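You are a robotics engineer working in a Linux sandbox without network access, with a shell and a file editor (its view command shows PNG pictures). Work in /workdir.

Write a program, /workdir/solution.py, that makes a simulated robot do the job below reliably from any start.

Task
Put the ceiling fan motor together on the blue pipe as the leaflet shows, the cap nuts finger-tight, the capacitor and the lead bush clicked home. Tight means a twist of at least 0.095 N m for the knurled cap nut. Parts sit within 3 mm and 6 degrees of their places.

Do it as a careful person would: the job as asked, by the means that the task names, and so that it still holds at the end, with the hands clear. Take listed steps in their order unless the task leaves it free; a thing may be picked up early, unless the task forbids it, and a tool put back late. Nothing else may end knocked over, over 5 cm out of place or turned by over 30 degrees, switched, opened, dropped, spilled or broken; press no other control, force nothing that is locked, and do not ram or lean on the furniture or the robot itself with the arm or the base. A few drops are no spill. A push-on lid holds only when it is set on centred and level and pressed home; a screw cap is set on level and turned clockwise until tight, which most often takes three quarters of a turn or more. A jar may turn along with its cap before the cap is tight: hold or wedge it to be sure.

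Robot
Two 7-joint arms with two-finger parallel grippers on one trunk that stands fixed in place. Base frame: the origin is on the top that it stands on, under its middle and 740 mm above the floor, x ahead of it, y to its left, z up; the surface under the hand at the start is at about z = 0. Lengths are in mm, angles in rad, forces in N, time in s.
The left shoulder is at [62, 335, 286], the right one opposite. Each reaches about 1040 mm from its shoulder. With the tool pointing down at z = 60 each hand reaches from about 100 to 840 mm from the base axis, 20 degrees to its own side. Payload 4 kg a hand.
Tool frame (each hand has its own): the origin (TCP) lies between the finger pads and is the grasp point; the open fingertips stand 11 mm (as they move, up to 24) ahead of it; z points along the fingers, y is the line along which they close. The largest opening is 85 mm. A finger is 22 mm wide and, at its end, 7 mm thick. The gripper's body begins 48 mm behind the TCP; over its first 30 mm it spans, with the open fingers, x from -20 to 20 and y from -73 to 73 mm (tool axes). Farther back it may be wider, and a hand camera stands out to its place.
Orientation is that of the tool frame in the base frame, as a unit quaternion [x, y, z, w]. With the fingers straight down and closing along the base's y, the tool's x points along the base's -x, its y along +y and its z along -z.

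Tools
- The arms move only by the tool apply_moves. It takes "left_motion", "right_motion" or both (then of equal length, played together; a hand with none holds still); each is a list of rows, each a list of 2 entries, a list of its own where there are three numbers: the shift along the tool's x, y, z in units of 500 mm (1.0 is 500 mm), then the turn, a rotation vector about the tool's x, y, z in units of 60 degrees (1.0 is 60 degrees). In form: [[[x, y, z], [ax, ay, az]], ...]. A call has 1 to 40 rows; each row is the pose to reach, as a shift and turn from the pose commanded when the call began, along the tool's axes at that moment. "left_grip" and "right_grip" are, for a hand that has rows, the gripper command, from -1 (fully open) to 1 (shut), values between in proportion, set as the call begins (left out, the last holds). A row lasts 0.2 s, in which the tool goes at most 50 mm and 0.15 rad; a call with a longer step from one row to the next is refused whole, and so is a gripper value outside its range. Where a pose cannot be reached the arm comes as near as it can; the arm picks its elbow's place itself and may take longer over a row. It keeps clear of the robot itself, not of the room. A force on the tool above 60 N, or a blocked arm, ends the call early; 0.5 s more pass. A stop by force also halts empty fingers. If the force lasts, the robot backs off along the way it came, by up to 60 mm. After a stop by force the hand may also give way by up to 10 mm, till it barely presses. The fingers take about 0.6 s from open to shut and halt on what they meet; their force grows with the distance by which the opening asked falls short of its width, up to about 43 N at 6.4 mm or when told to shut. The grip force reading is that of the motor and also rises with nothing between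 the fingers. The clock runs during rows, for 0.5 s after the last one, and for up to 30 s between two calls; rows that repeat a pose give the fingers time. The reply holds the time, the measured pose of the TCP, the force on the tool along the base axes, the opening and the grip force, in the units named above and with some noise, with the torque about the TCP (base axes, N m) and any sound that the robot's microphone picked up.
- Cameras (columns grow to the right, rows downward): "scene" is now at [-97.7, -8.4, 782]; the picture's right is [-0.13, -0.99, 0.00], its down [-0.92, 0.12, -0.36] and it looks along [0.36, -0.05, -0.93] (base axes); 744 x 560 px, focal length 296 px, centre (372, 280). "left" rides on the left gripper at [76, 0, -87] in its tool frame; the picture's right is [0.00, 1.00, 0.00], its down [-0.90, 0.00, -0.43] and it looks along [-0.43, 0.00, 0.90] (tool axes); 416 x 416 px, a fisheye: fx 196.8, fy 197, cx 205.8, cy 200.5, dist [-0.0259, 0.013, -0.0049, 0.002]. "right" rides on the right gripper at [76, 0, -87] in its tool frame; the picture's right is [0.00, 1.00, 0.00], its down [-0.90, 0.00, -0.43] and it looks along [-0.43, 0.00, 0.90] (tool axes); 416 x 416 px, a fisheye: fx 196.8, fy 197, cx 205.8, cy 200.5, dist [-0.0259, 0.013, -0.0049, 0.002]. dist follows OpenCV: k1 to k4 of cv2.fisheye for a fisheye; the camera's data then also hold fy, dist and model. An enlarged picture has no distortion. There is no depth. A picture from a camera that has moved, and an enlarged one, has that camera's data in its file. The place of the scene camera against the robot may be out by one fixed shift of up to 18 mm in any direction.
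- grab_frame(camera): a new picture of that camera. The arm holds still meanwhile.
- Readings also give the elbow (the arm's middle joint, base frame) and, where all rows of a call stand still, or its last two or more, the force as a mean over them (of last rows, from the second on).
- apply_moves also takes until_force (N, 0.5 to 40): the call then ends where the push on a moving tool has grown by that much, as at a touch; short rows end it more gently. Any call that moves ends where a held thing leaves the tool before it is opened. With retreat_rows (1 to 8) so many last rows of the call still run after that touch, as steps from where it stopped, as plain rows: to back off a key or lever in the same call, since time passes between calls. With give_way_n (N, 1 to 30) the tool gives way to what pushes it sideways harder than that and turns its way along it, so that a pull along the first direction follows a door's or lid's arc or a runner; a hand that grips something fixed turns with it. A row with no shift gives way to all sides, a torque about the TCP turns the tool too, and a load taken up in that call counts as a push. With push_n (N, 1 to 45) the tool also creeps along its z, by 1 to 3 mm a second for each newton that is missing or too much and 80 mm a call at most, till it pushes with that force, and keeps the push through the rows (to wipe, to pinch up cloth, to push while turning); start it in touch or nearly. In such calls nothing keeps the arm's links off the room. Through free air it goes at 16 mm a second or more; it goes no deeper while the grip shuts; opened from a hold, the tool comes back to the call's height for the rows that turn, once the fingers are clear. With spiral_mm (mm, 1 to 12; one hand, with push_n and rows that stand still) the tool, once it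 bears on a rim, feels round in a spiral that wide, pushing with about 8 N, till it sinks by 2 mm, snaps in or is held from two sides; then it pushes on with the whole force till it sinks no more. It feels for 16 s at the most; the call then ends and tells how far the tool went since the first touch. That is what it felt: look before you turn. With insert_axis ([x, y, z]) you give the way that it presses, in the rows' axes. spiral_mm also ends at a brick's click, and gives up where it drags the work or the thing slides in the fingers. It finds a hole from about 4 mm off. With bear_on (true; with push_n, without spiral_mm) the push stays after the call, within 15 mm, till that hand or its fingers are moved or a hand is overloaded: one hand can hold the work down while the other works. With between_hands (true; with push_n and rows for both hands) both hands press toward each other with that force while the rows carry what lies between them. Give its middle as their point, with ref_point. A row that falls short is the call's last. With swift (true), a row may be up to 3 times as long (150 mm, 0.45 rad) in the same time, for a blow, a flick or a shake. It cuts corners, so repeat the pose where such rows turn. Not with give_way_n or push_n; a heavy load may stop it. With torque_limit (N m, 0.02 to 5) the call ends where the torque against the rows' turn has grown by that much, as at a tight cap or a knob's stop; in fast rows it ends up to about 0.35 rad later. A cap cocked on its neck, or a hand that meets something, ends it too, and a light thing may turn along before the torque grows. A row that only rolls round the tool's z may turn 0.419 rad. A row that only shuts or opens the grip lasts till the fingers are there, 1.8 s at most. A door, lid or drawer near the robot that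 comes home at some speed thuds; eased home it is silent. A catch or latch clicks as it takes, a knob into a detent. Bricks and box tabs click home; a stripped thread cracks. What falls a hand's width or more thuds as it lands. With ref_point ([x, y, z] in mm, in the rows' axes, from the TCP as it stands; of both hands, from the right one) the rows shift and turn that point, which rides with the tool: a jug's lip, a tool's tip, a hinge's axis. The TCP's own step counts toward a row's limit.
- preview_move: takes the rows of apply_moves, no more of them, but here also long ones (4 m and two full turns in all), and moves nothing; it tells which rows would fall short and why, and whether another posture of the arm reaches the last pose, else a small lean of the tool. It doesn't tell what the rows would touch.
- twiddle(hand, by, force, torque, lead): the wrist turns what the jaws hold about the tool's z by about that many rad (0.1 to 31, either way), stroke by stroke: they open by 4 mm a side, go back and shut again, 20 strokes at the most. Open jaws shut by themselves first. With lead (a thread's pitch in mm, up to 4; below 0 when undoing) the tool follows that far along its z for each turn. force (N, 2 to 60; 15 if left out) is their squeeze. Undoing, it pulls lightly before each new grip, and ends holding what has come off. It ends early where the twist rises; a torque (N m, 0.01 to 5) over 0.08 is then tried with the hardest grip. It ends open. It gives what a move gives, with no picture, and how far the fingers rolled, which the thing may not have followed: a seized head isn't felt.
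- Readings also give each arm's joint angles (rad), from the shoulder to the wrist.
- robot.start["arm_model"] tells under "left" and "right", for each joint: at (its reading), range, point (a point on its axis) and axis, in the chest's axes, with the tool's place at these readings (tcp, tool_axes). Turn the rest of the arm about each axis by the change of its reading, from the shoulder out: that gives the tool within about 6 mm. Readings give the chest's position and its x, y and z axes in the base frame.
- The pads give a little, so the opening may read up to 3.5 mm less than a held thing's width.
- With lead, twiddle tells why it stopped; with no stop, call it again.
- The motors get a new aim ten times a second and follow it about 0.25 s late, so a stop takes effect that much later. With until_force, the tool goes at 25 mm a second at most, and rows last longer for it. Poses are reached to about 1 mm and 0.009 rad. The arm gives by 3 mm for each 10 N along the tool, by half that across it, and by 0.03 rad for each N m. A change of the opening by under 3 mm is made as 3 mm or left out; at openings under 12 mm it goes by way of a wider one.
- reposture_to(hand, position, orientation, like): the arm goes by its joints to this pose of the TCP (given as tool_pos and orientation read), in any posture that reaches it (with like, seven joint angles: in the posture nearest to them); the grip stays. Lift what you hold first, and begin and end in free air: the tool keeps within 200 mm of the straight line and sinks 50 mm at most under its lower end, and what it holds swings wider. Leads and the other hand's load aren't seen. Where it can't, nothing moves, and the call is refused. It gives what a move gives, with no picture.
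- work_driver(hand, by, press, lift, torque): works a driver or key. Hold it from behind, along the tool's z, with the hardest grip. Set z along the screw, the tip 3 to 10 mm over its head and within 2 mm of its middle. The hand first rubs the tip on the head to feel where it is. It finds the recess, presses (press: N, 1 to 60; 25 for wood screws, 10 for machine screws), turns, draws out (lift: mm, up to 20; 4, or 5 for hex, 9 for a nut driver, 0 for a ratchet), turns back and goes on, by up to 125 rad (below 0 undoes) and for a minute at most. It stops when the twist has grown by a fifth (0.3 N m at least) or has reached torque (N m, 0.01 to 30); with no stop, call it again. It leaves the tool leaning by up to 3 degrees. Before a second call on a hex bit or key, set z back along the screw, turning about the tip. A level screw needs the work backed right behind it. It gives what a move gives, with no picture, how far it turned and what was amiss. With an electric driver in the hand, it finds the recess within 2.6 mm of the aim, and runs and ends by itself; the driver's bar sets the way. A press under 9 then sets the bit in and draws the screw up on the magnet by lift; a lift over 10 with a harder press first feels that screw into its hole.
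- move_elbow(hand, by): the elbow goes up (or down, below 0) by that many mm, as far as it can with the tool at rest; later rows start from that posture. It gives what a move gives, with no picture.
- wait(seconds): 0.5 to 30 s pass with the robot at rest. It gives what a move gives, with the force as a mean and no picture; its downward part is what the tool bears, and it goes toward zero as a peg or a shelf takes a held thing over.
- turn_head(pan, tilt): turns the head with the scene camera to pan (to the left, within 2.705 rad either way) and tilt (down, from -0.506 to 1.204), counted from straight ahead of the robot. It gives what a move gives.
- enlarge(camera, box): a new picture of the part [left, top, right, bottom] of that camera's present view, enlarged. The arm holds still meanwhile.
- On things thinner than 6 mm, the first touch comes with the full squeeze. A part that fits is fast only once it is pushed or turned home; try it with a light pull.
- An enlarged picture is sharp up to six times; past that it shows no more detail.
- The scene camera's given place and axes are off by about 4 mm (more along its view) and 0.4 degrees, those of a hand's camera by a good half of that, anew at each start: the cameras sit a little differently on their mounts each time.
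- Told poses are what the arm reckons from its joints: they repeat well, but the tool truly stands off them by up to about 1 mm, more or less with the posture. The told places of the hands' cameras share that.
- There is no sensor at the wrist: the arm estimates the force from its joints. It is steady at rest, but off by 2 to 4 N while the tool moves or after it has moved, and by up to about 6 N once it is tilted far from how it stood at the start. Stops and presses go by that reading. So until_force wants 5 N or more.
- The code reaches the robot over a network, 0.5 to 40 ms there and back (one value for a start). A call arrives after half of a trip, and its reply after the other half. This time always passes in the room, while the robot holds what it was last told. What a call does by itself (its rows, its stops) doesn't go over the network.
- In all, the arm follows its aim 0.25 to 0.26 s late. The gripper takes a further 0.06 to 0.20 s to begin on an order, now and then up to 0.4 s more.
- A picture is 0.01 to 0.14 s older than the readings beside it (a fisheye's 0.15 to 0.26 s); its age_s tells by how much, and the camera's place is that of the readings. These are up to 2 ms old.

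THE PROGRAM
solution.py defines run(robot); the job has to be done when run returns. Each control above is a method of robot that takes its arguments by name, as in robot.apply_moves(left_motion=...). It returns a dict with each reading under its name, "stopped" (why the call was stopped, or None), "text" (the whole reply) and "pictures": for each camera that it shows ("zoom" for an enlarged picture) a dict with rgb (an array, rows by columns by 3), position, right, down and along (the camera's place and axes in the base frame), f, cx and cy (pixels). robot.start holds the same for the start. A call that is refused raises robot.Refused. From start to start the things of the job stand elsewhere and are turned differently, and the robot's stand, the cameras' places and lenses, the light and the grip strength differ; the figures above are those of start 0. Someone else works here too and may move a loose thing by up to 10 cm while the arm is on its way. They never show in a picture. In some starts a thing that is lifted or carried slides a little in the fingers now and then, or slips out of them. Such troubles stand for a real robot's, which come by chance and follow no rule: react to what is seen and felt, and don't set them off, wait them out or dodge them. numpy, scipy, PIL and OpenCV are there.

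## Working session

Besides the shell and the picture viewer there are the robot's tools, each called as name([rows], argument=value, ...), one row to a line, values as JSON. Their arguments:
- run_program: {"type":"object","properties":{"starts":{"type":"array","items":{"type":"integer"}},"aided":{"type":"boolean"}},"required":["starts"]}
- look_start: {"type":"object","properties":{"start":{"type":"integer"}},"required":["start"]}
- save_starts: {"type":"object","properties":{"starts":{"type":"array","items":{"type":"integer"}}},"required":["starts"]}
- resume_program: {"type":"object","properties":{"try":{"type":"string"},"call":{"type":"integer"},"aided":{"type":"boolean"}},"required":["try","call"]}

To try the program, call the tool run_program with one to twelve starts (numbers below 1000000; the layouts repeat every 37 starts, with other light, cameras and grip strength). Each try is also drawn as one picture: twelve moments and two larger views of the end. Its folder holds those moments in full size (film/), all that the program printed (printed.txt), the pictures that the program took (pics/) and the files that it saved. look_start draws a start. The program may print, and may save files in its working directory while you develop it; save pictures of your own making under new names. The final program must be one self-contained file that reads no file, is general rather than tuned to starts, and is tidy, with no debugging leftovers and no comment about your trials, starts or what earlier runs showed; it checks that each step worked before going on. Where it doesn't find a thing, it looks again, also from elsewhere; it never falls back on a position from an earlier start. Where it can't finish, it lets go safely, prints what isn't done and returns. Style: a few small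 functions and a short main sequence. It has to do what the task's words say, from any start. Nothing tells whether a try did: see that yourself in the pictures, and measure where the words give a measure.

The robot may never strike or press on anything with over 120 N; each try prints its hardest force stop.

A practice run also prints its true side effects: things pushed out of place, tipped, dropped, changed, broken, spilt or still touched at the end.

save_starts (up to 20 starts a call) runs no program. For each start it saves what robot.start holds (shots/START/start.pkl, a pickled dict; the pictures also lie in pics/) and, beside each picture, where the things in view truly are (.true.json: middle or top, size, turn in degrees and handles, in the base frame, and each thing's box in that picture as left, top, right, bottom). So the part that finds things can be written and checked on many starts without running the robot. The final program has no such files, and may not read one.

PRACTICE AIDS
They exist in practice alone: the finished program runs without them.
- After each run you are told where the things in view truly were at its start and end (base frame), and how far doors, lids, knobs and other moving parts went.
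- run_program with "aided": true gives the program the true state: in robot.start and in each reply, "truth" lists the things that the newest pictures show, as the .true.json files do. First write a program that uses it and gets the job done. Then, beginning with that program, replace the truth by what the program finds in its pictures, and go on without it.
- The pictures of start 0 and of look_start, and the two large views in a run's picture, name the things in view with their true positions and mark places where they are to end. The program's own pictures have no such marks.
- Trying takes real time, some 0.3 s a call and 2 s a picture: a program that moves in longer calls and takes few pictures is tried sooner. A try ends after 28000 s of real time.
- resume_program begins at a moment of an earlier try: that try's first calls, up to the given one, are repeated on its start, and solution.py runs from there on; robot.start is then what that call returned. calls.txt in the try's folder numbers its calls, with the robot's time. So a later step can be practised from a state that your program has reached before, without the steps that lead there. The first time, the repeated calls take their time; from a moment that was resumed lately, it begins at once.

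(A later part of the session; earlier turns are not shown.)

```bash
cd /workdir; cat src/f_steps.py src/g_shop.py
```

```text
# ---------------------------------------------------------------- the steps of the leaflet

@dataclass(eq=False)
class Step:
    """Heights are those of the part's foot; xy and the guide are in the housing's frame."""
    name: str
    home: float               # where it ends
    held: float               # where it comes to rest in the fingers
    entry: float              # where it can first meet something
    guide: tuple              # edges to aim it by, and their height
    xy: tuple = (0., 0.)
    yaws: tuple = FULL_TURN   # the headings it may have
    finish: str = ''

    def seat(self, housing, yaw):
        return housing @ shift(*self.xy, self.home) @ turn(z=yaw)


FLANGE, SHAFT = (KINDS['housing'].edges + STUD_ENDS, 0), (SHAFT_END, 0)
STEPS = (
    Step('black bearing', 44, 46.5, 98, FLANGE),
    Step('stator', 45, 45, 98, (KINDS['black bearing'].edges, 44)),
    Step('spacer', 82, 91, 163, SHAFT),
    Step('blue bearing', 91, 92.5, 163, SHAFT),
    Step('cover', 83, 83, 163, FLANGE, yaws=FULL_TURN[::6]),
    *(Step('washer', 86.6, 88.5, 98, ((end,), 0), xy) for xy, end in zip(STUDS, STUD_ENDS)),
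    *(Step('nut', 90, 96, 98, ((end,), 0), xy, finish='screw') for xy, end in zip(STUDS, STUD_ENDS)),
    Step('clip', 111, 111, 163, SHAFT, yaws=(0.,)),
    Step('capacitor', 114, 118.8, 163, (KINDS['clip'].edges, 111), (CUP, 0), finish='click'),
    Step('bush', 153, 153.8, 163, SHAFT, finish='click'))


# ---------------------------------------------------------------- choosing how to go about it

CLEAR = 190.    # fingertips and loads travel at this height
SPARE = 12.     # the fingers open this much wider than the part
LEANS = (0, .17, -.17, .35, -.35, .52, -.52, .75, -.75)


@dataclass
class Grasp:
    arm: Arm
    thing: Thing       # as it is known on the table
    part: Thing        # as it will be held: a lying capacitor may be taken as one that is to stand
    grip: np.ndarray   # the tool in the part's frame

    @property
    def pose(self):
        return self.part.pose @ self.grip


def grip_pose(kind, side, lean):
    """The tool in the frame of a part, with the lower corner of the fingertips close beside the part's axis."""
    inset = min(11 * np.cos(lean), 2.5 / max(np.tan(abs(lean)), 1e-6))
    tips = shift(np.sign(lean) * (11 * np.cos(lean) - inset), 0, kind.grip + 11 * abs(np.sin(lean)))
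    return turn(z=side) @ tips @ pointing(0, lean) @ shift(z=-fingertip(kind.width))


def ways_to_hold(thing):
    """(cost, part, grip) of each way to take a thing."""
    lying = thing.name == 'lying capacitor'
    for side, lean in product(thing.kind.sides, LEANS):
        grip = grip_pose(thing.kind, side, lean)
        if thing.name == 'washer' and thing.pose[2, 3] < 5:
            grip = shift(z=2) @ grip
        yield 15 * lying + 2 * (lean != 0) + 12 * lean ** 2, thing, grip
    for end, lean in product((0, np.pi) * lying, (1.13, .96, .8)):
        part = Thing('capacitor', thing.pose @ turn(z=end) @ shift(-24, 0, 13.5) @ turn(y=np.pi / 2))
        yield 5 * (1.13 - lean), part, shift(z=24) @ pointing(0, lean) @ shift(z=5.5 - fingertip(27))


def lifted(pose, load=None):
    """The pose raised until the fingertips and the load are at travelling height."""
    lowest = min(carry(pose, (0, 0, 24))[2], (pose @ load.pose)[2, 3] if load else np.inf)
    return shift(z=max(0, CLEAR - lowest)) @ pose


def way_to_pick(pose, load):
    """The grasp, the pose from which it is aimed, and the one above that."""
    hover = pose @ shift(z=-60)
    return [pose, hover, lifted(hover, load)]


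def way_to_fit(seat, step, load):
    """The pose with the load at rest, one over it, one from which the guide is seen past the load, and one above."""
    rest, over = (at_height(seat, z) @ inv(load.pose) for z in (step.held, step.entry + 25))
    aside = shift(*unit(over[:2, 0]) * -(load.kind.solids[0][3] + 15)) @ over
    return [rest, over, aside, lifted(aside, load)]


def between(path, count=5):
    return [shift(*(at(b) - at(a)) * t) @ a for a, b in zip(path, path[1:]) for t in np.arange(count) / count] + path[-1:]


def load_balls(poses, load):
    return raised(np.vstack([Thing(load.name, pose @ load.pose).rims() for pose in poses]), 0)


def crowding(bench, balls, loose):
    """A cost for coming near things; infinite on touching one."""
    room = bench.room(balls, loose).min(0)
    return np.inf if room.min() < -1.5 else .15 * (np.maximum(12 - room, 0) ** 2).sum()


def path_cost(bench, arm, path, gap, loose):
    """What speaks against taking the hand through these poses, the last of them first; infinite if it cannot."""
    joints = [arm.joints_for(pose) for pose in path]
    if any(q is None or (abs(q) > LIMITS).any() for q in joints):
        return np.inf
    balls = hand_balls(between(path), gap)
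    if (balls[:, 2] - 1.2 * balls[:, 3]).min() < -1.5:
        return np.inf
    now = None if arm.parked else arm.joints_for(arm.pose)
    strain = max(0, (np.abs(joints) - LIMITS + .3).max()) + max(0, .55 - min(q[3] for q in joints))
    return (crowding(bench, balls, loose) + 20 * strain + 10 * max(0, np.ptp(joints, axis=0).max() - .9)
            + (3 if now is None else .3 * abs(joints[-1] - now).max()) + .2 * abs(joints[0][6]))


def cheapest(options, further_cost):
    """The best of the (cost, option) pairs once the further cost is added, or None."""
    best, least = None, np.inf
    for cost, option in sorted(options, key=lambda pair: pair[0]):
        if cost >= least:
            break
        cost += further_cost(option, least - cost)
        if cost < least:
            best, least = option, cost
    return best


# ---------------------------------------------------------------- getting about

def porch(arm):
    return shift(330, 330 * arm.left, 340) @ pointing(0)


def route_room(bench, arm, poses):
    """The least room that the hand and its load have when going by the joints through these poses."""
    joints = [arm.joints_for(pose) for pose in poses]
    if any(q is None for q in joints):
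        return -np.inf
    passed = [arm.pose_for(a + (b - a) * t) for a, b in zip(joints, joints[1:]) for t in np.linspace(0, 1, 25)]
    balls = np.vstack([hand_balls(passed, arm.gap)] + ([load_balls(passed, arm.load)] if arm.load else []))
    return min(bench.room(balls, bench.loose).min(), (balls[:, 2] - balls[:, 3]).min() - 40)


def go(bench, arm, pose):
    """Takes a hand to a pose in free air, by a way round where the direct one is tight."""
    if alike(arm.pose, pose, 40, .2):
        return arm.move(pose)
    withdraw(arm, [])
    middle = shift(330, 120 * arm.left, 340) @ pointing(-.66 * arm.left)
    above = [shift(z=90) @ arm.pose, shift(z=90) @ pose]
    routes = [[], above[:1], above[1:], [middle], [porch(arm)], above, [above[0], middle, above[1]]]
    for point in max(routes, key=lambda route: min(20, route_room(bench, arm, [arm.pose, *route, pose]))) + [pose]:
        arm.jump(point)


def withdraw(arm, poses):
    """Backs out through these poses and up to travelling height, also where a move ends early."""
    for pose in poses + [None]:
        for _ in range(2):
            goal = lifted(arm.pose, arm.load) if pose is None else pose
            if not alike(arm.pose, goal, 6, .06):
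                arm.call('apply_moves', **arm.rows(arm.line(goal, 40 if pose is None else 20) + [goal]))


def park(bench, arm):
    """Takes a hand up, out of the way of the other one and of the head's view."""
    if not arm.parked:
        go(bench, arm, porch(arm)) if bench else arm.jump(porch(arm))
        arm.jump(shift(550, 330 * arm.left, 620) @ pointing(0, 1.3))
        arm.parked = True


def viewpoint(bench, arms, point, shunned=None):
    """An arm and a pose from which its camera sees the point, if need be well away from a shunned camera place."""
    options = []
    for arm, yaw, lean in product(arms, FULL_TURN[::2], (0, -.35, .35, .7)):
        tool = shift(z=CLEAR + 25) @ pointing(yaw, lean)
        eye, sight = arm.camera(tool)['position'], tool[:3, :3] @ (-.25, 0, 1)
        pose = shift(*(point - eye - sight * (point[2] - eye[2]) / sight[2])) @ tool
        eye = arm.camera(pose)['position']
        if shunned is None or length(eye - shunned) > 100:
            hidden = sum(bench.hidden(eye, point + (x, y, 0), bench.loose) for x, y in ring(10, count=4))
            options.append((6 * lean ** 2 + 4 * hidden, (arm, pose)))
    return cheapest(options, lambda option, _: path_cost(bench, option[0], [option[1]], OPEN, bench.loose))


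# ---------------------------------------------------------------- measuring and fitting one part

def check_hold(arm):
    """Looks how the load sits in the fingers, since it may have slid."""
    load, kind = arm.load, arm.load.kind
    pivot = shift(*carry(load.pose, (kind.grip + 5) * UP))
    view = arm.look_at(arm.pose @ load.pose, kind.edges)

    def slid(x):
        return pivot @ shift(*x[:3]) @ turn(*x[3:5]) @ inv(pivot) @ load.pose @ turn(z=x[5])

    def measure(spread, reach):
        x, quality = fit(lambda x: [(view, arm.pose @ slid(x), kind.edges)], spread, reach)
        points = raised(ring(kind.solids[0][3]), 0)
        return quality, length(carry(slid(x), points) - carry(load.pose, points)).max(), slid(x)

    quality, moved, pose = measure((.7, .2, .3, .005, .015, .02), 2.5)
    if quality < .3 or moved > 2:
        quality, moved, pose = max((quality - .05, moved, pose), measure((4, .3, 4, .005, .08, .08), 6), key=lambda m: m[0])
    if quality > .2 and moved > .8:
        load.pose = pose


def aimed_seat(bench, arm, step, seat):
    """The seat, corrected by a close look at the step's guide."""
    edges, height = step.guide
    expected = bench.housing.pose @ shift(z=height)
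    found, quality = refine([arm.look_at(expected, edges)], expected, edges, (1.5, 1.5, .2, 0, 0, .03))
    return found @ inv(expected) @ seat if quality > .2 else seat


def lower(arm, step, seat):
    """Lowers the load to its seat, and feels round for the way in if it comes to rest too high."""
    def tool(foot):
        return at_height(seat, foot) @ inv(arm.load.pose)

    arm.heard_snap = False
    arm.move(tool(step.entry + 25))
    arm.move(tool(step.entry + 4))
    arm.feel(tool(step.held - 2.5))
    for _ in range(2):
        if arm.foot() > step.held + 2:
            arm.spiral()
            if arm.foot() > step.held:
                arm.feel(shift(z=step.held - 2.5 - arm.foot()) @ arm.pose)
    if arm.foot() > step.held + 2:
        raise Failed(f'it came to rest {arm.foot() - step.held:.0f} mm too high')


def click(bench, arm, step):
    """Presses the load home, and turns the clip back if that has swung it round."""
    for force in 12, 20, 30:
        if not arm.heard_snap:
            arm.feel(shift(z=-16) @ arm.pose, force, 1)
    if not arm.heard_snap and arm.foot() > step.home + .8:
        raise Failed('it did not click')
    x, y, _ = at(inv(bench.housing.pose) @ arm.pose @ arm.load.pose)
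    if step.name == 'capacitor' and abs(y) > 1.2:
        arm.move(bench.housing.pose @ turn(z=-np.arctan2(y, x)) @ inv(bench.housing.pose) @ arm.pose)


def screw(arm, step):
    """Runs a nut down until it is tight; takes it off again if it binds early or never."""
    for _ in range(5):
        stopped = arm.call('twiddle', hand=arm.side, by=25, force=15, torque=.15, lead=.8)
        if stopped:
            break
    if stopped and 'torque' in stopped and arm.foot() < step.home + 2.5:
        return
    for _ in range(4):
        arm.call('twiddle', hand=arm.side, by=-25, force=30, lead=-.8)
        arm.grip(0)
        arm.feel(shift(z=step.entry + 8 - arm.foot()) @ arm.pose)
        if arm.foot() > step.entry + 6:
            break
    raise Failed('it did not run down tight')


def is_seated(arm, thing):
    edges = thing.kind.edges
    found, quality = refine([arm.look_at(thing.pose, edges)], thing.pose, edges, (1, 1, 1.5, 0, 0, .03))
    return quality > .2 and alike(found, thing.pose, 3, .09)


# ---------------------------------------------------------------- the fitter

class Fitter:
    def __init__(self, robot):
        self.robot, self.arms = robot, [Arm(robot, 'left'), Arm(robot, 'right')]
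        self.head_error, self.bench = np.zeros(3), None
        self.tried = []    # tool poses that were used in vain in this step
        self.misses = 0    # how often the part in the hand would not go in

    def holder(self):
        return next((arm for arm in self.arms if arm.load), None)

    def doubt(self, pose):
        return 25 * sum(alike(pose, tried, 50, .6) for tried in self.tried)

    def travel(self, arm, pose):
        for other in self.arms:
            if other is not arm:
                park(self.bench, other)
        if arm.parked:
            arm.jump(porch(arm))
        go(self.bench, arm, pose)

    def head_view(self, points):
        pixels = project(self.head, points)
        box = np.clip([pixels.min(0), pixels.max(0)], 0, self.head['rgb'].shape[1::-1]).ravel()
        view = self.robot.enlarge(camera='scene', box=box.tolist())['pictures']['zoom']
        return dict(view, position=view['position'] + self.head_error)

    def table_plan(self):
        for arm in self.arms:
            park(self.bench, arm)
        self.robot.turn_head(pan=0, tilt=1.204)
        self.head = self.robot.grab_frame(camera='scene')['pictures']['scene']
        tiles = [self.head_view(raised(middle + patch((-265, 265), (-255, 255)), 0))
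                 for middle in patch((110, 620), (-440, 40, 520))]
        return Plan(tiles + [dict(self.head, position=self.head['position'] + self.head_error)], (-200, -750), (1000, 800))

    def survey(self):
        self.bench.start_over(self.table_plan())

    def prepare(self):
        """Finds the housing, learns from it how the three cameras sit, and then finds the parts."""
        self.bench = Bench(self.table_plan())
        housing = self.bench.housing
        view = self.head_view(carry(housing.pose, raised(ring(100), 83)))
        from_head = refine([view], housing.pose, housing.kind.edges, (6, 6, 12, 0, 0, 0), 4)[0]
        for arm in self.arms:
            self.calibrate(arm)
        self.head_error += at(housing.pose) - at(from_head)
        self.survey()

    def calibrate(self, arm):
        """Looks at the empty housing from four sides: that gives its place and the error of the hand's camera."""
        housing, views = self.bench.housing, []
        away = at(housing.pose) - arm.shoulder
        for twist, back, height in (-2.36, 0, 215), (-.79, 70, 200), (.79, 0, 135), (2.36, 0, 215):
            pose = shift(*at(housing.pose)[:2], height) @ pointing(np.arctan2(away[1], away[0]) + twist) @ shift(x=-back)
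            if arm.joints_for(pose) is not None:
                self.travel(arm, pose)
                views.append(arm.look(carry(housing.pose, raised(ring(90 if views else 120), 83))))
            if len(views) == 1:
                for _, found in Plan(views, at(housing.pose)[:2] - 200, at(housing.pose)[:2] + 200).find(housing.kind)[:1]:
                    housing.pose = found @ turn(z=heading(housing.pose))
        if len(views) > 2:
            x, quality = fit(lambda x: [(corrected(view, x[:6]), shift(*x[6:]) @ housing.pose, housing.kind.edges)
                                        for view in views], (2, 2, 2, .004, .004, .004, 4, 4), 6)
            if quality < .3:
                raise Failed('the housing does not look as it should')
            arm.lens_error += x[:6]
            views = [corrected(view, x[:6]) for view in views]
            pose = turned_to_studs(views, shift(*x[6:]) @ housing.pose, STEEL, 97)
            housing.pose = refine(views, pose, STUD_ENDS, (0, 0, 0, 0, 0, .02), 2)[0]

    def look_around(self, arm, xy):
        arm.grip(OPEN)
        self.bench.update(Plan([arm.look(raised(xy + ring(150), 0))], xy - 190, xy + 190))

    def search(self):
        """Looks into one of the places that no camera has seen yet."""
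        xy = self.bench.likeliest_hiding_place()
        self.bench.unseen = self.bench.unseen[length(self.bench.unseen - xy) > 25]
        choice = viewpoint(self.bench, self.arms, np.append(xy, 5))
        if choice:
            self.travel(*choice)
            self.look_around(choice[0], xy)
            self.bench.mark_seen(choice[0].camera(choice[0].pose)['position'], xy)

    def plan_fit(self, arm, load, step):
        """The seat, turned as suits the arm best, or None if the load cannot be fitted as it is held."""
        if load.name != step.name or -load.pose[2, 2] < np.cos(load.kind.lean):
            return None
        seats = [step.seat(self.bench.housing.pose, yaw) for yaw in step.yaws]
        options = [(self.doubt(seat @ inv(load.pose)), seat) for seat in seats]
        return cheapest(options, lambda seat, _: path_cost(
            self.bench, arm, way_to_fit(seat, step, load), load.kind.width + SPARE, self.bench.loose))

    def plan_grasp(self, step):
        """The best way to take a part for this step, or None."""
        def further_cost(grasp, limit):
            arm, others = grasp.arm, self.bench.others(grasp.thing)
            load = Thing(step.name if grasp.part.name == 'leaning stator' else grasp.part.name, inv(grasp.grip))
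            path = way_to_pick(grasp.pose, load)
            cost = path_cost(self.bench, arm, path, load.kind.width + SPARE, others)
            if cost < limit:
                eye = arm.camera(path[1])['position']
                cost += min(30, crowding(self.bench, load_balls(between(path)[1:], load), others))
                cost += 3 * sum(self.bench.hidden(eye, point, others) for point in grasp.thing.rims()[:12:3])
            return cost + 12 * (cost < limit and self.plan_fit(arm, load, step) is None)

        things = [thing for thing in self.bench.loose if thing.name.endswith(step.name)
                  and sum(apart(thing.pose, tried) < 30 for tried in self.tried) < 4]
        return cheapest([(cost + 20 * (1 - thing.score) + self.doubt(part.pose @ grip), Grasp(arm, thing, part, grip))
                         for thing in things for cost, part, grip in ways_to_hold(thing) for arm in self.arms], further_cost)

    def study(self, arm, thing):
        """Finds what a plan does not show: how the stator leans and where the cover has its holes."""
        points = carry(thing.pose, np.vstack([raised(ring(85), 20), raised(ring(45), 20 + thing.kind.grip)]))
        if thing.name == 'cover':
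            views = [arm.look(points)]
            pose = refine(views, thing.pose, thing.kind.edges[:1], (3, 3, 0, 0, 0, 0), 5)[0]
            thing.pose = turned_to_studs(views, pose, -RED, 2)
        if thing.name == 'leaning stator':
            views = [arm.look(points)]
            choice = viewpoint(self.bench, [arm], at(thing.pose) + 70 * UP, views[0]['position'])
            if choice:
                self.travel(*choice)
                views.append(arm.look(points))
            thing.name = 'stator'
            thing.pose = refine(views, tilted_stator(views, thing.pose), thing.kind.edges, (2, 2, 2, .03, .03, 0), 4)[0]

    def sight(self, step):
        """Finds a part for the step, looks at it and its neighbours from above and plans the grasp."""
        looked = None
        for _ in range(60):
            grasp = self.plan_grasp(step)
            if grasp and looked is not None and apart(grasp.thing.pose, looked) < 60:
                self.study(self.arms[self.arms[0].parked], grasp.thing)
                return self.plan_grasp(step) or grasp
            if grasp:
                looked = grasp.thing.pose
                self.travel(grasp.arm, way_to_pick(grasp.pose, Thing(grasp.part.name, inv(grasp.grip)))[-1])
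                self.look_around(grasp.arm, at(looked)[:2])
            elif looked is None and len(self.bench.unseen):
                self.search()
            else:
                break
        self.survey()
        raise Failed('it was not found where it can be taken')

    def pick(self, step):
        grasp = self.sight(step)
        arm, part, kind = grasp.arm, grasp.part, grasp.part.kind
        path = way_to_pick(grasp.pose, Thing(part.name, inv(grasp.grip)))
        self.tried.append(grasp.pose)
        self.travel(arm, path[2])
        if not arm.can_follow(path[1::-1]):
            raise Failed('the arm cannot get there')
        arm.grip(kind.width + SPARE)
        try:
            arm.move(path[1])
            if kind.edges:
                view = arm.look_at(part.pose, kind.edges)
                part.pose, quality = refine([view], part.pose, kind.edges, GRASP_SPREAD.get(part.name, (2, 2, .1, 0, 0, .03)))
                if quality < .3:
                    raise Failed('it is not there as expected')
            arm.move(grasp.pose @ shift(z=-30))
            arm.feel(grasp.pose, 8, 4)
            if not alike(arm.pose, grasp.pose, 2.5, .03):
                raise Failed('the fingers met something')
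            arm.grip(0)
            if not arm.holds(kind):
                arm.grip(kind.width + SPARE)
                raise Failed('the fingers did not get it')
            self.take_over(grasp)
        finally:
            withdraw(arm, [arm.pose @ shift(z=-60)] if arm.load else path[1:2])
        if not arm.holds(kind):
            raise Failed('it slipped out')

    def take_over(self, grasp):
        """Notes the part as held; the closing pads have centred it."""
        pose = inv(grasp.arm.pose) @ grasp.part.pose
        grasp.arm.load = Thing(grasp.part.name, shift(y=-(inv(grasp.arm.pose) @ grasp.pose)[1, 3]) @ pose)
        self.bench.loose.remove(grasp.thing)
        self.tried.pop()
        self.misses = 0

    def set_down(self, arm):
        """Stands the load on a free place where both hands can take it from straight above."""
        load, options = arm.load, []
        for rank, xy in enumerate(self.bench.free_spots(load.kind.radius)[:80]):
            awkward = sum(a.joints_for(shift(*xy, z) @ pointing(0)) is None for a in self.arms for z in (25, 275))
            poses = [shift(*xy) @ turn(z=yaw) @ inv(load.pose) for yaw in FULL_TURN]
            options += [(.05 * rank + 5 * awkward + self.doubt(pose), pose) for pose in poses]
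        pose = cheapest(options, lambda pose, _: path_cost(
            self.bench, arm, [pose, lifted(pose, load)], load.kind.width + SPARE, self.bench.loose))
        if pose is None:
            raise Failed('there is no place to set it down')
        self.tried.append(pose)
        self.travel(arm, lifted(pose, load))
        if not arm.can_follow([pose]):
            raise Failed('the arm cannot get there')
        try:
            arm.move(shift(z=14) @ pose)
            arm.feel(shift(z=-5) @ pose, 6)
            if arm.foot() > 6:
                raise Failed('it met something on the way down')
            standing = arm.pose @ load.pose
            arm.grip(load.kind.width + SPARE + 6)
            arm.load = None
            self.bench.loose.append(Thing(load.name, shift(*at(standing)[:2]) @ turn(z=heading(standing))))
            self.tried.pop()
        finally:
            withdraw(arm, [])

    def put(self, arm, step, seat):
        path = way_to_fit(seat, step, arm.load)
        self.tried.append(seat @ inv(arm.load.pose))
        self.misses += 1
        self.travel(arm, path[3])
        try:
            arm.move(path[2])
            check_hold(arm)
            aimed = aimed_seat(self.bench, arm, step, seat)
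            lower(arm, step, aimed)
            if step.finish == 'click':
                click(self.bench, arm, step)
            if step.finish == 'screw':
                screw(arm, step)
            arm.grip(arm.load.kind.width + SPARE)
            arm.load, fitted = None, Thing(step.name, shift(*at(aimed) - at(seat)) @ seat)
            withdraw(arm, [shift(z=50) @ arm.pose])
        finally:
            withdraw(arm, [])
        self.confirm(arm, fitted)

    def confirm(self, arm, fitted):
        """Looks whether the part sits in its place, from other sides too if it does not seem to."""
        for _ in range(3):
            if is_seated(arm, fitted):
                return self.bench.fixed.append(fitted)
            top = carry(fitted.pose, (fitted.kind.level + 8) * UP)
            self.travel(*viewpoint(self.bench, [arm], top, arm.camera(arm.pose)['position']) or (arm, arm.pose))
        self.survey()
        raise Failed('it is not to be seen in its place')

    def recover(self):
        arm = self.holder()
        if arm:
            arm.call('wait', seconds=1)
            if not arm.holds(arm.load.kind):
                arm.load = None
                self.survey()

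    def install(self, step):
        self.tried = []
        for _ in range(16):
            arm = self.holder()
            try:
                if not arm:
                    self.pick(step)
                elif self.misses < 3 and (seat := self.plan_fit(arm, arm.load, step)) is not None:
                    return self.put(arm, step, seat)
                else:
                    self.set_down(arm)
            except Failed as trouble:
                print(f'{step.name}: {trouble}')
                self.recover()
        raise Failed(f'the {step.name} could not be fitted')

    def stand_clear(self):
        """Sets down what is still held and takes both hands away."""
        for arm in self.arms:
            try:
                if arm.load:
                    self.set_down(arm)
                park(self.bench, arm)
            except Failed as trouble:
                print(f'{arm.side} hand: {trouble}')


GRASP_SPREAD = {'stator': (1, 1, 1, .015, .015, 0), 'capacitor': (2, 2, 1, 0, 0, 0)}


def run(robot):
    fitter, steps = Fitter(robot), list(STEPS)
    try:
        fitter.prepare()
        while steps:
            fitter.install(steps[0])
            steps.pop(0)
    except Failed as trouble:
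        print(f'Stopped, since {trouble}. Not fitted:', ', '.join(step.name for step in steps))
    fitter.stand_clear()
```

```bash
cd /workdir; cat dev/hooks.py; echo ------; cat dev/lib.py; echo ------; cat dev/fake.py; ls dev runs shots | head -120; nproc; free -g
```

```text
# ================= development hooks
import pickle, sys, time, traceback
np.set_printoptions(precision=1, suppress=True, linewidth=200)
_LOG = open('log.txt', 'w'); _FITS = []; _S = {'n': 0, 't': 0, 'truth': []}
def _log(*a): print('%4d %6.0f' % (_S['n'], _S['t']), *a, file=_LOG, flush=True)
def _p(pose): return '[%.1f %.1f %.1f | tilt %.1f yaw %.1f]' % (*at(pose), np.degrees(np.arccos(min(1, abs(pose[2, 2])))), np.degrees(heading(pose)))
class _Robot:
    def __init__(s, r): s.r = r; s.Refused = r.Refused; s.start = r.start
    def __getattr__(s, name):
        def f(**k):
            try: rep = getattr(s.r, name)(**k)
            except s.Refused as e: _log('   REFUSED', name, e); raise
            _S['n'] += 1; _S['t'] = rep.get('time', _S['t'])
            for v in (rep.get('pictures') or {}).values(): v['id'] = _S['n']
            side = k.get('hand') or next((a for a in ('left', 'right') if a + '_motion' in k), None)
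            extra = {a: (round(b, 2) if isinstance(b, float) else b) for a, b in k.items() if a in ('until_force', 'spiral_mm', 'left_grip', 'right_grip', 'by', 'camera')}
            if side and side + '_tool_pos' in rep:
                _log('    .', name[:5], side[0], extra or '', np.array(rep[side + '_tool_pos']), 'F', np.array(rep[side + '_ft_force']), 'gap', rep[side + '_finger_gap'], rep['stopped'] or '', ('HEARD' + rep['text'].partition('heard:')[2][:40].split('\n')[0]) if 'heard:' in rep['text'] else '')
            else: _log('    .', name[:5], extra or '', rep['text'][:150] if name == 'preview_move' and 'short' in rep['text'] else '')
            if rep.get('truth') and rep.get('pictures'): _S['truth'] = rep['truth']
            return rep
        return f
def _near(pose):
    T = [t for t in _S['truth'] if 'centre' in t]
    if not T: return ''
    t = min(T, key=lambda t: length(np.array(t['centre']) - at(pose) - (0, 0, t['size'][2] / 2)))
    return 'TRUTH %s %s foot %s tilt %s yaw %s' % (t['name'][-12:], t['centre'], t['foot_top_z'][0], t['tilt'], t['yaw'])
_fit = fit
def fit(model, spread, reach):
    x, q = _fit(model, spread, reach); who = sys._getframe(1).f_code.co_name
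    if who == 'refine': who = sys._getframe(2).f_code.co_name
    a, b = model(0 * x), model(x)
    strip = lambda v: {k: w for k, w in v.items() if k != 'rgb'}
    _FITS.append(dict(who=who, q=q, x=x, step=_S.get('step'), before=[(strip(v), p, e) for v, p, e in a], after=[(strip(v), p, e) for v, p, e in b]))
    pickle.dump(_FITS, open('fits.pkl', 'wb'))
    _log('  fit', who, 'q %.2f' % q, 'x', ' '.join('%.2f' % v if s > .15 else '%.3f' % v for v, s in zip(x, spread)), _p(b[0][1]), _near(b[0][1]))
    return x, q
def _trace(cls, name, show=None):
    old = getattr(cls, name)
    def new(self, *a):
        if not show: _log(name, *(getattr(x, 'name', None) or getattr(x, 'side', '') for x in a))
        if name == 'install': _S['step'] = a[0].name
        r = old(self, *a)
        if show: _log(name, show(self, r, *a))
        return r
    setattr(cls, name, new)
for _n in 'install', 'search', 'survey', 'set_down', 'put', 'confirm', 'calibrate': _trace(Fitter, _n)
_trace(Bench, 'update', lambda b, r, *a: '; '.join('%s %.0f,%.0f %d' % (t.name, *at(t.pose)[:2], 100 * t.score) for t in b.loose))
_trace(Fitter, 'prepare', lambda f, r: (_p(f.bench.housing.pose), f.head_error, [a.lens_error * (1, 1, 1, 1e3, 1e3, 1e3) for a in f.arms]))
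_trace(Fitter, 'sight', lambda f, g, *a: '%s %s %s tool %s' % (g.arm.side, g.part.name, _p(g.part.pose), _p(g.pose)))
_print = print
def print(*a, **k):
    _print(*a, **k)
    if 'file' not in k: _log('TROUBLE', *a)
if FAST:
    for _s in STEPS:
        if _s.finish == 'screw': _s.home = 95.3
    def screw(arm, step): arm.call('twiddle', hand=arm.side, by=3, force=15, torque=.15, lead=.8)
_run = run
def run(robot):
    try: _run(_Robot(robot))
    except Exception: _log(traceback.format_exc()); raise
    _log('END')
------
import glob, pickle, json, sys, time
import numpy as np
from PIL import Image, ImageDraw
for _f in sorted(glob.glob('/workdir/src/*.py')): exec(compile(open(_f).read(),_f,'exec'))
np.set_printoptions(precision=2,suppress=True,linewidth=220)
def load(path):
    c=json.load(open(path+'.json'))
    for k in('position','right','down','along'): c[k]=np.array(c[k])
    c['rgb']=np.array(Image.open(path+'.png').convert('RGB')); return c
def overlay(view,items,size=416,text=''):
    k=size/view['rgb'].shape[1]; im=Image.fromarray((255*(view['rgb']/255)**.7).astype(np.uint8)).resize((size,int(view['rgb'].shape[0]*k)),Image.LANCZOS); d=ImageDraw.Draw(im)
    for pose,edges in items:
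        for u,v in project(view,outline(view,pose,edges)[0])*k: d.ellipse([u-1,v-1,u+.5,v+.5],fill=(0,255,255))
    d.text((2,2),text,fill=(255,255,0)); return im
def sheet(ims,cols,out='/tmp/m.png'):
    w,h=max(i.width for i in ims),max(i.height for i in ims); M=Image.new('RGB',(w*cols,h*((len(ims)+cols-1)//cols)))
    for k,i in enumerate(ims): M.paste(i,(k%cols*w,k//cols*h))
    M.save(out)
NAMES={'black-sealed bearing':'black bearing','blue-sealed bearing':'blue bearing','rewound fan stator':'stator','brass spacer':'spacer','brown top cover':'cover','red fibre washer':'washer','knurled cap nut':'nut','capacitor clip':'clip','white running capacitor':'lying capacitor','black lead bush':'bush','studded rotor housing':'housing'}
import os
def pics(run): return [f[:-4] for f in sorted(glob.glob(f'/workdir/runs/{run}/pics/*.png'),key=lambda f:int(os.path.basename(f).split('_')[0])) if not os.path.basename(f).startswith('000')]
def pic_of(run):
    """call number of the log -> picture path"""
    ids=[int(l.split()[0]) for l in open(f'/workdir/runs/{run}/log.txt') if ' . enlar' in l or ' . grab_' in l]
    return dict(zip(ids,pics(run)))
def ortho(views,low,high,level=10,k=1,gain=1.3):
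    xy=np.stack(np.meshgrid(np.arange(low[0],high[0],1/k),np.arange(low[1],high[1],1/k),indexing='ij'),-1)
    pts=np.dstack([xy,np.full(xy.shape[:2],level)]); im=np.full(pts.shape,np.nan,np.float32)
    for v in views: im=np.where(np.isnan(im),colours_at(v,project(v,pts)),im)
    return Image.fromarray(np.clip(np.exp(np.nan_to_num(im))*gain,0,255).astype(np.uint8)[::-1,::-1])
def show_fits(run,pick,cols=4,size=380,out='/tmp/m.png',which='after'):
    P=pic_of(run); ims=[]
    for f in pickle.load(open(f'/workdir/runs/{run}/fits.pkl','rb')):
        for v,p,e in f[which]:
            if pick(f,v['id']): ims.append(overlay(dict(v,rgb=load(P[v['id']])['rgb']),[(p,e)],size,'%d %s %s q%.2f'%(v['id'],f['step'],f['who'],f['q'])))
    sheet(ims,cols,out); return len(ims)
------
exec(open('/workdir/dev/lib.py').read())
import io, contextlib, traceback
RealPlan=Plan
class Refused(Exception): pass
def truth_things(truth):
    out=[]
    for t in truth:
        n=NAMES.get(t['name']) or {'stator rest':'rest'}.get(t['name'])
        if not n: continue
        c=np.array(t['centre']); y=np.radians(t['yaw'])
        if n=='clip': p=shift(*c[:2])@turn(z=y)@shift(-19)
        elif n=='stator': n='leaning stator'; p=shift(*c[:2])
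        elif n=='washer': p=shift(*c[:2])@turn(z=y)
        else: p=shift(*c[:2])@turn(z=y)
        out.append(Thing(n,p))
    W=[t for t in out if t.name=='washer']
    if W: out.append(Thing('rail',shift(*np.mean([at(w.pose) for w in W],0))@turn(z=heading(W[0].pose))))
    return out
class FakeRobot:
    Refused=Refused
    def __init__(s,start,world):
        s.st=pickle.load(open(f'/workdir/shots/{start}/start.pkl','rb')); s.world=world; s.log=[]; s.pose={}; s.gap={}; s.lens={}
        for a in 'left','right':
            p=shift(*s.st[a+'_tool_pos']); p[:3,:3]=Rotation.from_quat(s.st[a+'_orientation']).as_matrix(); s.pose[a]=p; s.gap[a]=85.
            s.lens[a]=carried_view(inv(p),s.st['pictures'][a])
    def reply(s,stopped=None,text='',**k):
        r={'stopped':stopped,'text':text,**k}
        for a in s.pose:
            r[a+'_tool_pos']=at(s.pose[a]).copy(); r[a+'_orientation']=Rotation.from_matrix(s.pose[a][:3,:3]).as_quat(); r[a+'_finger_gap']=s.gap[a]
        return r
    def wait(s,seconds): return s.reply()
    def turn_head(s,pan,tilt): return s.reply()
    def view(s,camera): return s.st['pictures']['scene'] if camera=='scene' else carried_view(s.pose[camera],s.lens[camera])
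    def grab_frame(s,camera): s.log.append('pic'); return {'pictures':{camera:s.view(camera)}}
    def enlarge(s,camera,box):
        s.log.append('pic')
        assert box[2]>box[0]+5 and box[3]>box[1]+5, box
        return {'pictures':{'zoom':s.view(camera)}}
    def reposture_to(s,hand,position,orientation,like):
        p=shift(*position); p[:3,:3]=Rotation.from_quat(orientation).as_matrix(); s.pose[hand]=p; s.log.append('jump'); return s.reply()
    def preview_move(s,**k): return {'text':'every row is in reach'}
    def twiddle(s,hand,by,force,lead,torque=None):
        s.pose[hand]=shift(z=-5.5)@s.pose[hand]; s.gap[hand]=20; return s.reply('the twist at the wrist rose to the torque asked for')
    def apply_moves(s,until_force=None,push_n=None,spiral_mm=None,insert_axis=None,**k):
        a='left' if 'left_motion' in k else 'right'; rows=k[a+'_motion']; assert 1<=len(rows)<=40; s.log.append('move')
        prev=np.eye(4)
        for sh,ro in rows:
            c=shift(*np.array(sh)*500)@turn(*np.array(ro)*np.pi/3); d=inv(prev)@c; prev=c
            assert length(at(d))<=50 and length(spin(d))<=.15,(at(d),spin(d))
        s.pose[a]=s.pose[a]@c; text=''
        arm=next((x for x in s.fitter.arms if x.side==a),None)
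        if until_force and arm.load:
            floor=s.step.held if apart(s.pose[a]@arm.load.pose,s.fitter.bench.housing.pose)<90 else 0
            if until_force>10: floor=s.step.home; text='heard: snap'
            foot=(s.pose[a]@arm.load.pose)[2,3]
            if foot<floor: s.pose[a]=shift(z=floor-foot)@s.pose[a]
        if a+'_grip' in k:
            assert -1<=k[a+'_grip']<=1
            s.gap[a]=(1-k[a+'_grip'])/2*85
            if s.gap[a]<1:
                near=min((t for t in s.world if t.name not in('rail','rest','housing')),key=lambda t:apart(t.pose,s.pose[a])+100*(not t.name.endswith(s.step.name)))
                s.world.remove(near); s.gap[a]=near.kind.width-1.5
            elif arm.load and apart(s.pose[a]@arm.load.pose,s.fitter.bench.housing.pose)>90:
                p=s.pose[a]@arm.load.pose; s.world.append(Thing(arm.load.name,shift(*at(p)[:2])))
        return s.reply(text=text)
def trial(start):
    global Plan, refine, fit, turned_to_studs, tilted_stator
    d=pickle.load(open(f'/workdir/runs/015_start{start}/data.pkl','rb')); t0=time.time()
    real=RealPlan(d['tiles']+[d['cam']],(-200,-750),(1000,800)); world=truth_things(d['truth']); rb=FakeRobot(start,world); out=[]
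    class FakePlan(RealPlan):
        def __init__(s,views,low,high): s.eye,s.low,s.high=views[0]['position'],np.array(low),np.array(high)
        def share(s,colour,points): return np.zeros(points.shape[:-2])
        def table(s): return real.table()
        def find(s,kind):
            if kind is LEAFLET: return real.find(kind)
            return [(.9,t.pose.copy()) for t in world if t.kind is kind and (abs(at(t.pose)[:2]-(s.low+s.high)/2)<140).all()]
    Plan=FakePlan
    refine=lambda views,pose,*a:(pose,.9)
    fit=lambda model,spread,reach:(model(np.zeros(len(spread))) and np.zeros(len(spread)),.9)
    turned_to_studs=lambda views,pose,*a:pose@turn(z=.1)
    tilted_stator=lambda views,pose:pose@turn(.3 if start==9 else 0)
    class F(Fitter):
        def table_plan(s):
            for arm in s.arms: park(s.bench,arm)
            s.head=d['cam']; out.append('SURVEY'); return real
        def search(s): out.append('search'); super().search()
        def take_over(s,g):
            out.append(f'{g.arm.side[0]} pick {g.thing.name} lean {np.degrees(np.arccos(-g.pose[2,2])):.0f}'); super().take_over(g)
        def set_down(s,arm): super().set_down(arm); out.append('set down %s'%at(s.bench.loose[-1].pose)[:2].round())
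    f=F(rb); rb.fitter=f; lines=[]
    try:
        f.prepare(); lines.append(f'== {start} prepare {time.time()-t0:.0f}s jumps {rb.log.count("jump")} unseen {len(f.bench.unseen)} '+', '.join(t.name+('' if any(w.name==t.name and apart(w.pose,t.pose)<35 for w in world) else '(FALSE %d,%d)'%tuple(at(t.pose)[:2])) for t in f.bench.loose if not any(w.name==t.name and apart(w.pose,t.pose)<35 for w in world))+' missing: '+', '.join(w.name for w in world if w.name!='housing' and not any(w.name==t.name and apart(w.pose,t.pose)<35 for t in f.bench.loose)))
        for step in STEPS:
            if not any(w.name.endswith(step.name) for w in world): lines.append('  (no %s)'%step.name); continue
            rb.step=step; t1=time.time(); out.clear(); rb.log.clear(); buf=io.StringIO()
            try:
                with contextlib.redirect_stdout(buf): f.install(step)
            finally: lines.append(f'  {step.name:14s}{time.time()-t1:5.1f}s j{rb.log.count("jump")} m{rb.log.count("move")} p{rb.log.count("pic")} '+'; '.join(out)[:200]+' '+buf.getvalue().replace('\n',' / ')[:200])
        f.stand_clear()
    except Exception: lines.append(traceback.format_exc()[-900:])
    return '\n'.join(lines)
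if __name__=='__main__':
    from multiprocessing import Pool
    for l in Pool(2).imap(trial,[int(a) for a in sys.argv[1:]]): print(l,flush=True)
dev:
base0.py
base1.py
base2.py
exp_all.py
exp_head.py
exp_lib.py
fake.py
hooks.py
lib.py
mont.py
ortho.py
util.py
vis1.py

runs:
002_start0
003_start0
004_start0
005_start12
006_start16
006_start2
007_start0
008_start18
009_start18
010_start18
011_start18
012_start18
013_start18
014_start18
015_start0
015_start1
015_start12
015_start13
015_start16
015_start17
015_start3
015_start4
015_start5
015_start6
015_start7
015_start9
016_start0
016_start16
016_start4
016_start9
017_start0
017_start2
017_start8
017_start9

shots:
0
1
10
11
12
13
14
15
16
17
18
19
2
3
4
5
6
7
8
9
2
               total        used        free      shared  buff/cache   available
Mem:               3           0           3           0           0           3
Swap:              0           0           0
```

View /workdir/start0/pics/000_scene.png

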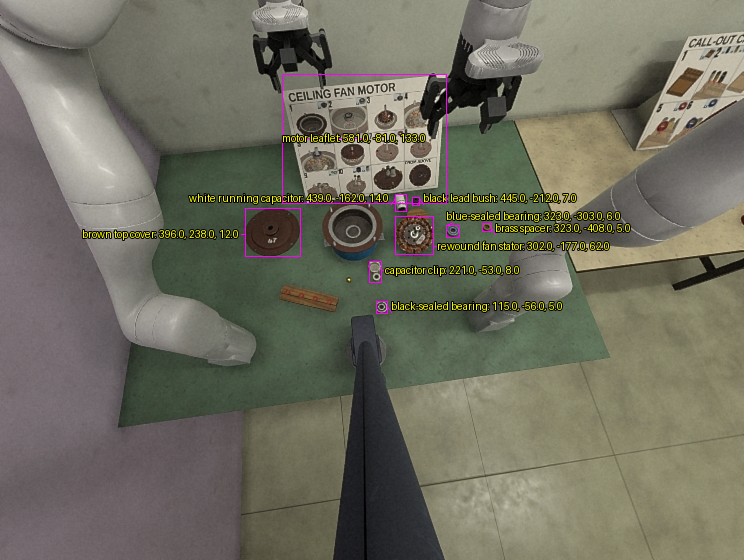

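```bash
cd /workdir; grep -n -v ' update ' runs/016_start4/log.txt | awk 'NR>60' | grep -A75 -m1 'install stator' | cut -c1-210
```

```text
95:  75    176 install stator
96:  76    182     . repos l  [204.6  78.2 301.6] F [0.7 1.7 2.1] gap 44.5  
97:  77    183     . apply l {'left_grip': -1.0} [204.7  78.7 301.6] F [0.1 1.9 2.8] gap 85.1  
98:  78    183     . enlar {'camera': 'left'} 
100:  79    183     . enlar {'camera': 'left'} 
101:  80    188     . repos l  [194.8 104.4 214.6] F [1.  1.9 1.2] gap 85.1  
102:  81    188     . enlar {'camera': 'left'} 
103:  81    188   fit study q 0.53 x -2.39 0.22 -1.20 0.006 0.020 0.000 [197.9 96.7 9.4 | tilt 17.9 yaw -0.8] TRUTH d fan stator [194.0, 88.0, 59.0] foot 0.0 tilt 0 yaw -112.0
104:  81    188 sight left stator [197.9 96.7 9.4 | tilt 17.9 yaw -0.8] tool [185.4 65.2 114.2 | tilt 17.9 yaw -88.8]
105:  82    191     . repos l  [178.5  48.2 294.6] F [ 2.4  2.1 -0.9] gap 85.1  
106:  83    191     . previ  
107:  84    192     . apply l {'left_grip': 0.44} [178.4  47.8 294.9] F [ 2.4  2.1 -0.8] gap 23.7  
108:  85    194     . apply l  [179.3  47.7 171.2] F [-0.5  1.4  1.7] gap 23.7  
109:  86    194     . enlar {'camera': 'left'} 
110:  86    194   fit pick q 0.27 x -0.79 -1.66 -0.35 0.007 0.003 0.000 [197.1 95.2 8.5 | tilt 18.3 yaw -0.7] TRUTH d fan stator [194.0, 88.0, 59.0] foot 0.0 tilt 0 yaw -112.0
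111:  87    195     . apply l  [178.5  47.8 213.2] F [-0.2  0.5  1.7] gap 23.7  
112:  87    195 TROUBLE stator: it is not there as expected
113:  88    198     . repos l  [177.8  45.1 294.4] F [-0.4  1.4  1.2] gap 23.7  
114:  89    199     . apply l {'left_grip': -1.0} [177.9  45.2 294.4] F [-0.4  1.3  1.1] gap 85.1  
115:  90    199     . enlar {'camera': 'left'} 
117:  91    199     . enlar {'camera': 'left'} 
118:  92    202     . repos l  [177.6  94.8 215.3] F [2.6 0.1 2.3] gap 85.1  
119:  93    202     . enlar {'camera': 'left'} 
120:  93    202   fit study q 0.89 x -1.10 2.69 1.77 0.027 0.014 0.000 [193.6 87.6 -0.3 | tilt 0.2 yaw -0.0] TRUTH d fan stator [194.0, 88.0, 59.0] foot 0.0 tilt 0 yaw -112.0
121:  93    202 sight left stator [193.6 87.6 -0.3 | tilt 0.2 yaw -0.0] tool [196.3 85.0 111.4 | tilt 9.6 yaw -45.0]
122:  94    205     . repos l  [203.3  78.  302. ] F [-1.   1.2  0.8] gap 85.1  
123:  95    205     . previ  
124:  96    206     . apply l {'left_grip': 0.44} [203.3  77.9 301.9] F [-1.1  1.1  0.9] gap 23.7  
125:  97    208     . apply l  [203.4  78.8 170.7] F [0.7 0.6 1.1] gap 23.7  
126:  98    208     . enlar {'camera': 'left'} 
127:  98    208   fit pick q 0.90 x 0.69 -0.56 -0.36 -0.004 -0.004 0.000 [194.2 87.0 -0.7 | tilt 0.5 yaw 0.0] TRUTH d fan stator [194.0, 88.0, 59.0] foot 0.0 tilt 0 yaw -112.0
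128:  99    209     . apply l  [199.8  82.1 140.2] F [0.8 2.  3.5] gap 23.7  
129: 100    211     . apply l {'until_force': 8} [197.   84.4 110.9] F [0.7 1.4 2.1] gap 23.7  
130: 101    212     . apply l {'left_grip': 1.0} [197.1  84.4 111.2] F [1.  1.7 2.6] gap 12.0  
131: 102    214     . apply l  [204.6  77.4 171. ] F [ 1.2  1.9 -0.2] gap 0.0 stopped in row 5 (left hand): the held thing left the tool; the commanded pose is now the measured one 
132: 103    215     . apply l  [204.4  77.5 302.1] F [0.7 2.3 1.6] gap 0.0  
133: 103    215 TROUBLE stator: it slipped out
134: 104    217     . wait  
135: 104    217 survey
136: 105    220     . repos l  [330.2 330.3 340.3] F [0.4 0.3 1.7] gap 0.0  
137: 106    224     . repos l  [549.6 330.3 620.3] F [1.5 2.6 0.4] gap 0.0  
138: 107    225     . turn_  
139: 108    225     . grab_ {'camera': 'scene'} 
140: 109    225     . enlar {'camera': 'scene'} 
141: 110    225     . enlar {'camera': 'scene'} 
142: 111    225     . enlar {'camera': 'scene'} 
143: 112    225     . enlar {'camera': 'scene'} 
144: 113    225     . enlar {'camera': 'scene'} 
145: 114    225     . enlar {'camera': 'scene'} 
147: 115    245     . repos r  [ 329.4 -330.3  339.7] F [-2.3  0.1 -0.6] gap 85.1  
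148: 116    249     . repos r  [195.2  83.2 300.2] F [-0.8  0.4  0.2] gap 85.1  
149: 117    249     . enlar {'camera': 'right'} 
151: 118    249     . enlar {'camera': 'right'} 
152: 119    254     . repos r  [178.9  85.8 214.6] F [-2.1 -0.6  0.9] gap 85.1  
153: 120    254     . enlar {'camera': 'right'} 
154: 120    254   fit study q 0.88 x 0.19 -0.08 0.90 -0.004 -0.001 0.000 [197.7 84.1 1.4 | tilt 0.3 yaw 0.0] TRUTH d fan stator [197.0, 85.0, 59.0] foot 0.0 tilt 0 yaw -112.0
155: 120    254 sight right stator [197.7 84.1 1.4 | tilt 0.3 yaw 0.0] tool [197.6 84.5 111.6 | tilt 0.3 yaw 15.0]
156: 121    257     . repos r  [197.7  84.3 300.5] F [-1.9  0.4 -0.5] gap 85.1  
157: 122    257     . previ  
158: 123    258     . apply r {'right_grip': 0.44} [197.7  84.4 300.3] F [-1.9  0.3 -0.4] gap 23.7  
159: 124    259     . apply r  [197.4  85.3 171.2] F [-2.1  1.4  1.1] gap 23.7  
160: 125    259     . enlar {'camera': 'right'} 
161: 125    259   fit pick q 0.88 x 0.10 0.72 -0.36 0.002 0.001 0.000 [197.8 84.8 1.0 | tilt 0.1 yaw -0.0] TRUTH d fan stator [197.0, 85.0, 59.0] foot 0.0 tilt 0 yaw -112.0
162: 126    260     . apply r  [197.6  85.1 141.7] F [-1.8 -0.9 -1. ] gap 23.7  
163: 127    262     . apply r {'until_force': 8} [197.9  85.1 110.8] F [-1.8 -0.8  0.4] gap 23.7  
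164: 128    264     . apply r {'right_grip': 1.0} [197.9  85.  110.9] F [-1.5 -0.9  0.7] gap 12.0  
165: 129    265     . apply r  [197.8  84.4 170.9] F [-1.7  0.6 -8.3] gap 11.5  
166: 130    266     . apply r  [198.2  84.9 301.1] F [-2.8 -1.4  0.9] gap 0.0 stopped in row 5 (right hand): the held thing left the tool; the commanded pose is now the measured one HEARD thud
167: 130    266 TROUBLE stator: it slipped out
168: 131    268     . wait  
169: 131    268 survey
170: 132    272     . repos r  [ 329.6 -330.6  339.7] F [-1.1 -0.5 -0.5] gap 0.0  
171: 133    275     . repos r  [ 550.2 -329.8  620.1] F [-2.6  0.   1.1] gap 0.0  
172: 134    276     . turn_  
173: 135    276     . grab_ {'camera': 'scene'} 
174: 136    276     . enlar {'camera': 'scene'} 
```

```bash
cd /workdir; ls runs/017_start2 runs/017_start8; cat runs/017_start2/printed.txt | cut -c1-250 | head -60; cat runs/017_start2/calls.txt | tail -30 | cut -c1-200
```

```text
runs/017_start2:
calls.txt
film
film.png
pics
printed.txt
solution.py

runs/017_start8:
calls.txt
film
film.png
log.txt
pics
printed.txt
solution.py
Traceback (most recent call last):
  File "solution.py", line 1249, in run
    arm.move(shift(z=110) @ arm.pose, 15)
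    ~~~~~~~~^^^^^^^^^^^^^^^^^^^^^^^^^^^^^
  File "solution.py", line 519, in move
    raise Failed(stopped or 'the arm fell short')
<run_path>.Failed: stopped in row 8 (left hand): the held thing left the tool; the commanded pose is now the measured one
20 36.5 s enlarge
21 38.1 s reposture_to
22 42.0 s reposture_to
23 45.8 s reposture_to
24 46.7 s apply_moves
25 48.3 s reposture_to
26 48.3 s enlarge
27 49.9 s reposture_to
28 53.8 s reposture_to
29 57.5 s reposture_to
30 65.1 s reposture_to
31 65.1 s enlarge
32 70.0 s reposture_to
33 70.1 s enlarge
34 71.0 s apply_moves
35 76.7 s reposture_to
36 76.7 s enlarge
37 77.8 s apply_moves
38 83.1 s reposture_to
39 83.1 s enlarge
40 89.5 s reposture_to
41 89.5 s enlarge
42 91.0 s reposture_to
43 92.1 s apply_moves
44 93.5 s apply_moves
45 97.4 s apply_moves
46 99.0 s apply_moves
47 102.1 s apply_moves
48 103.6 s wait
49 105.6 s apply_moves
```

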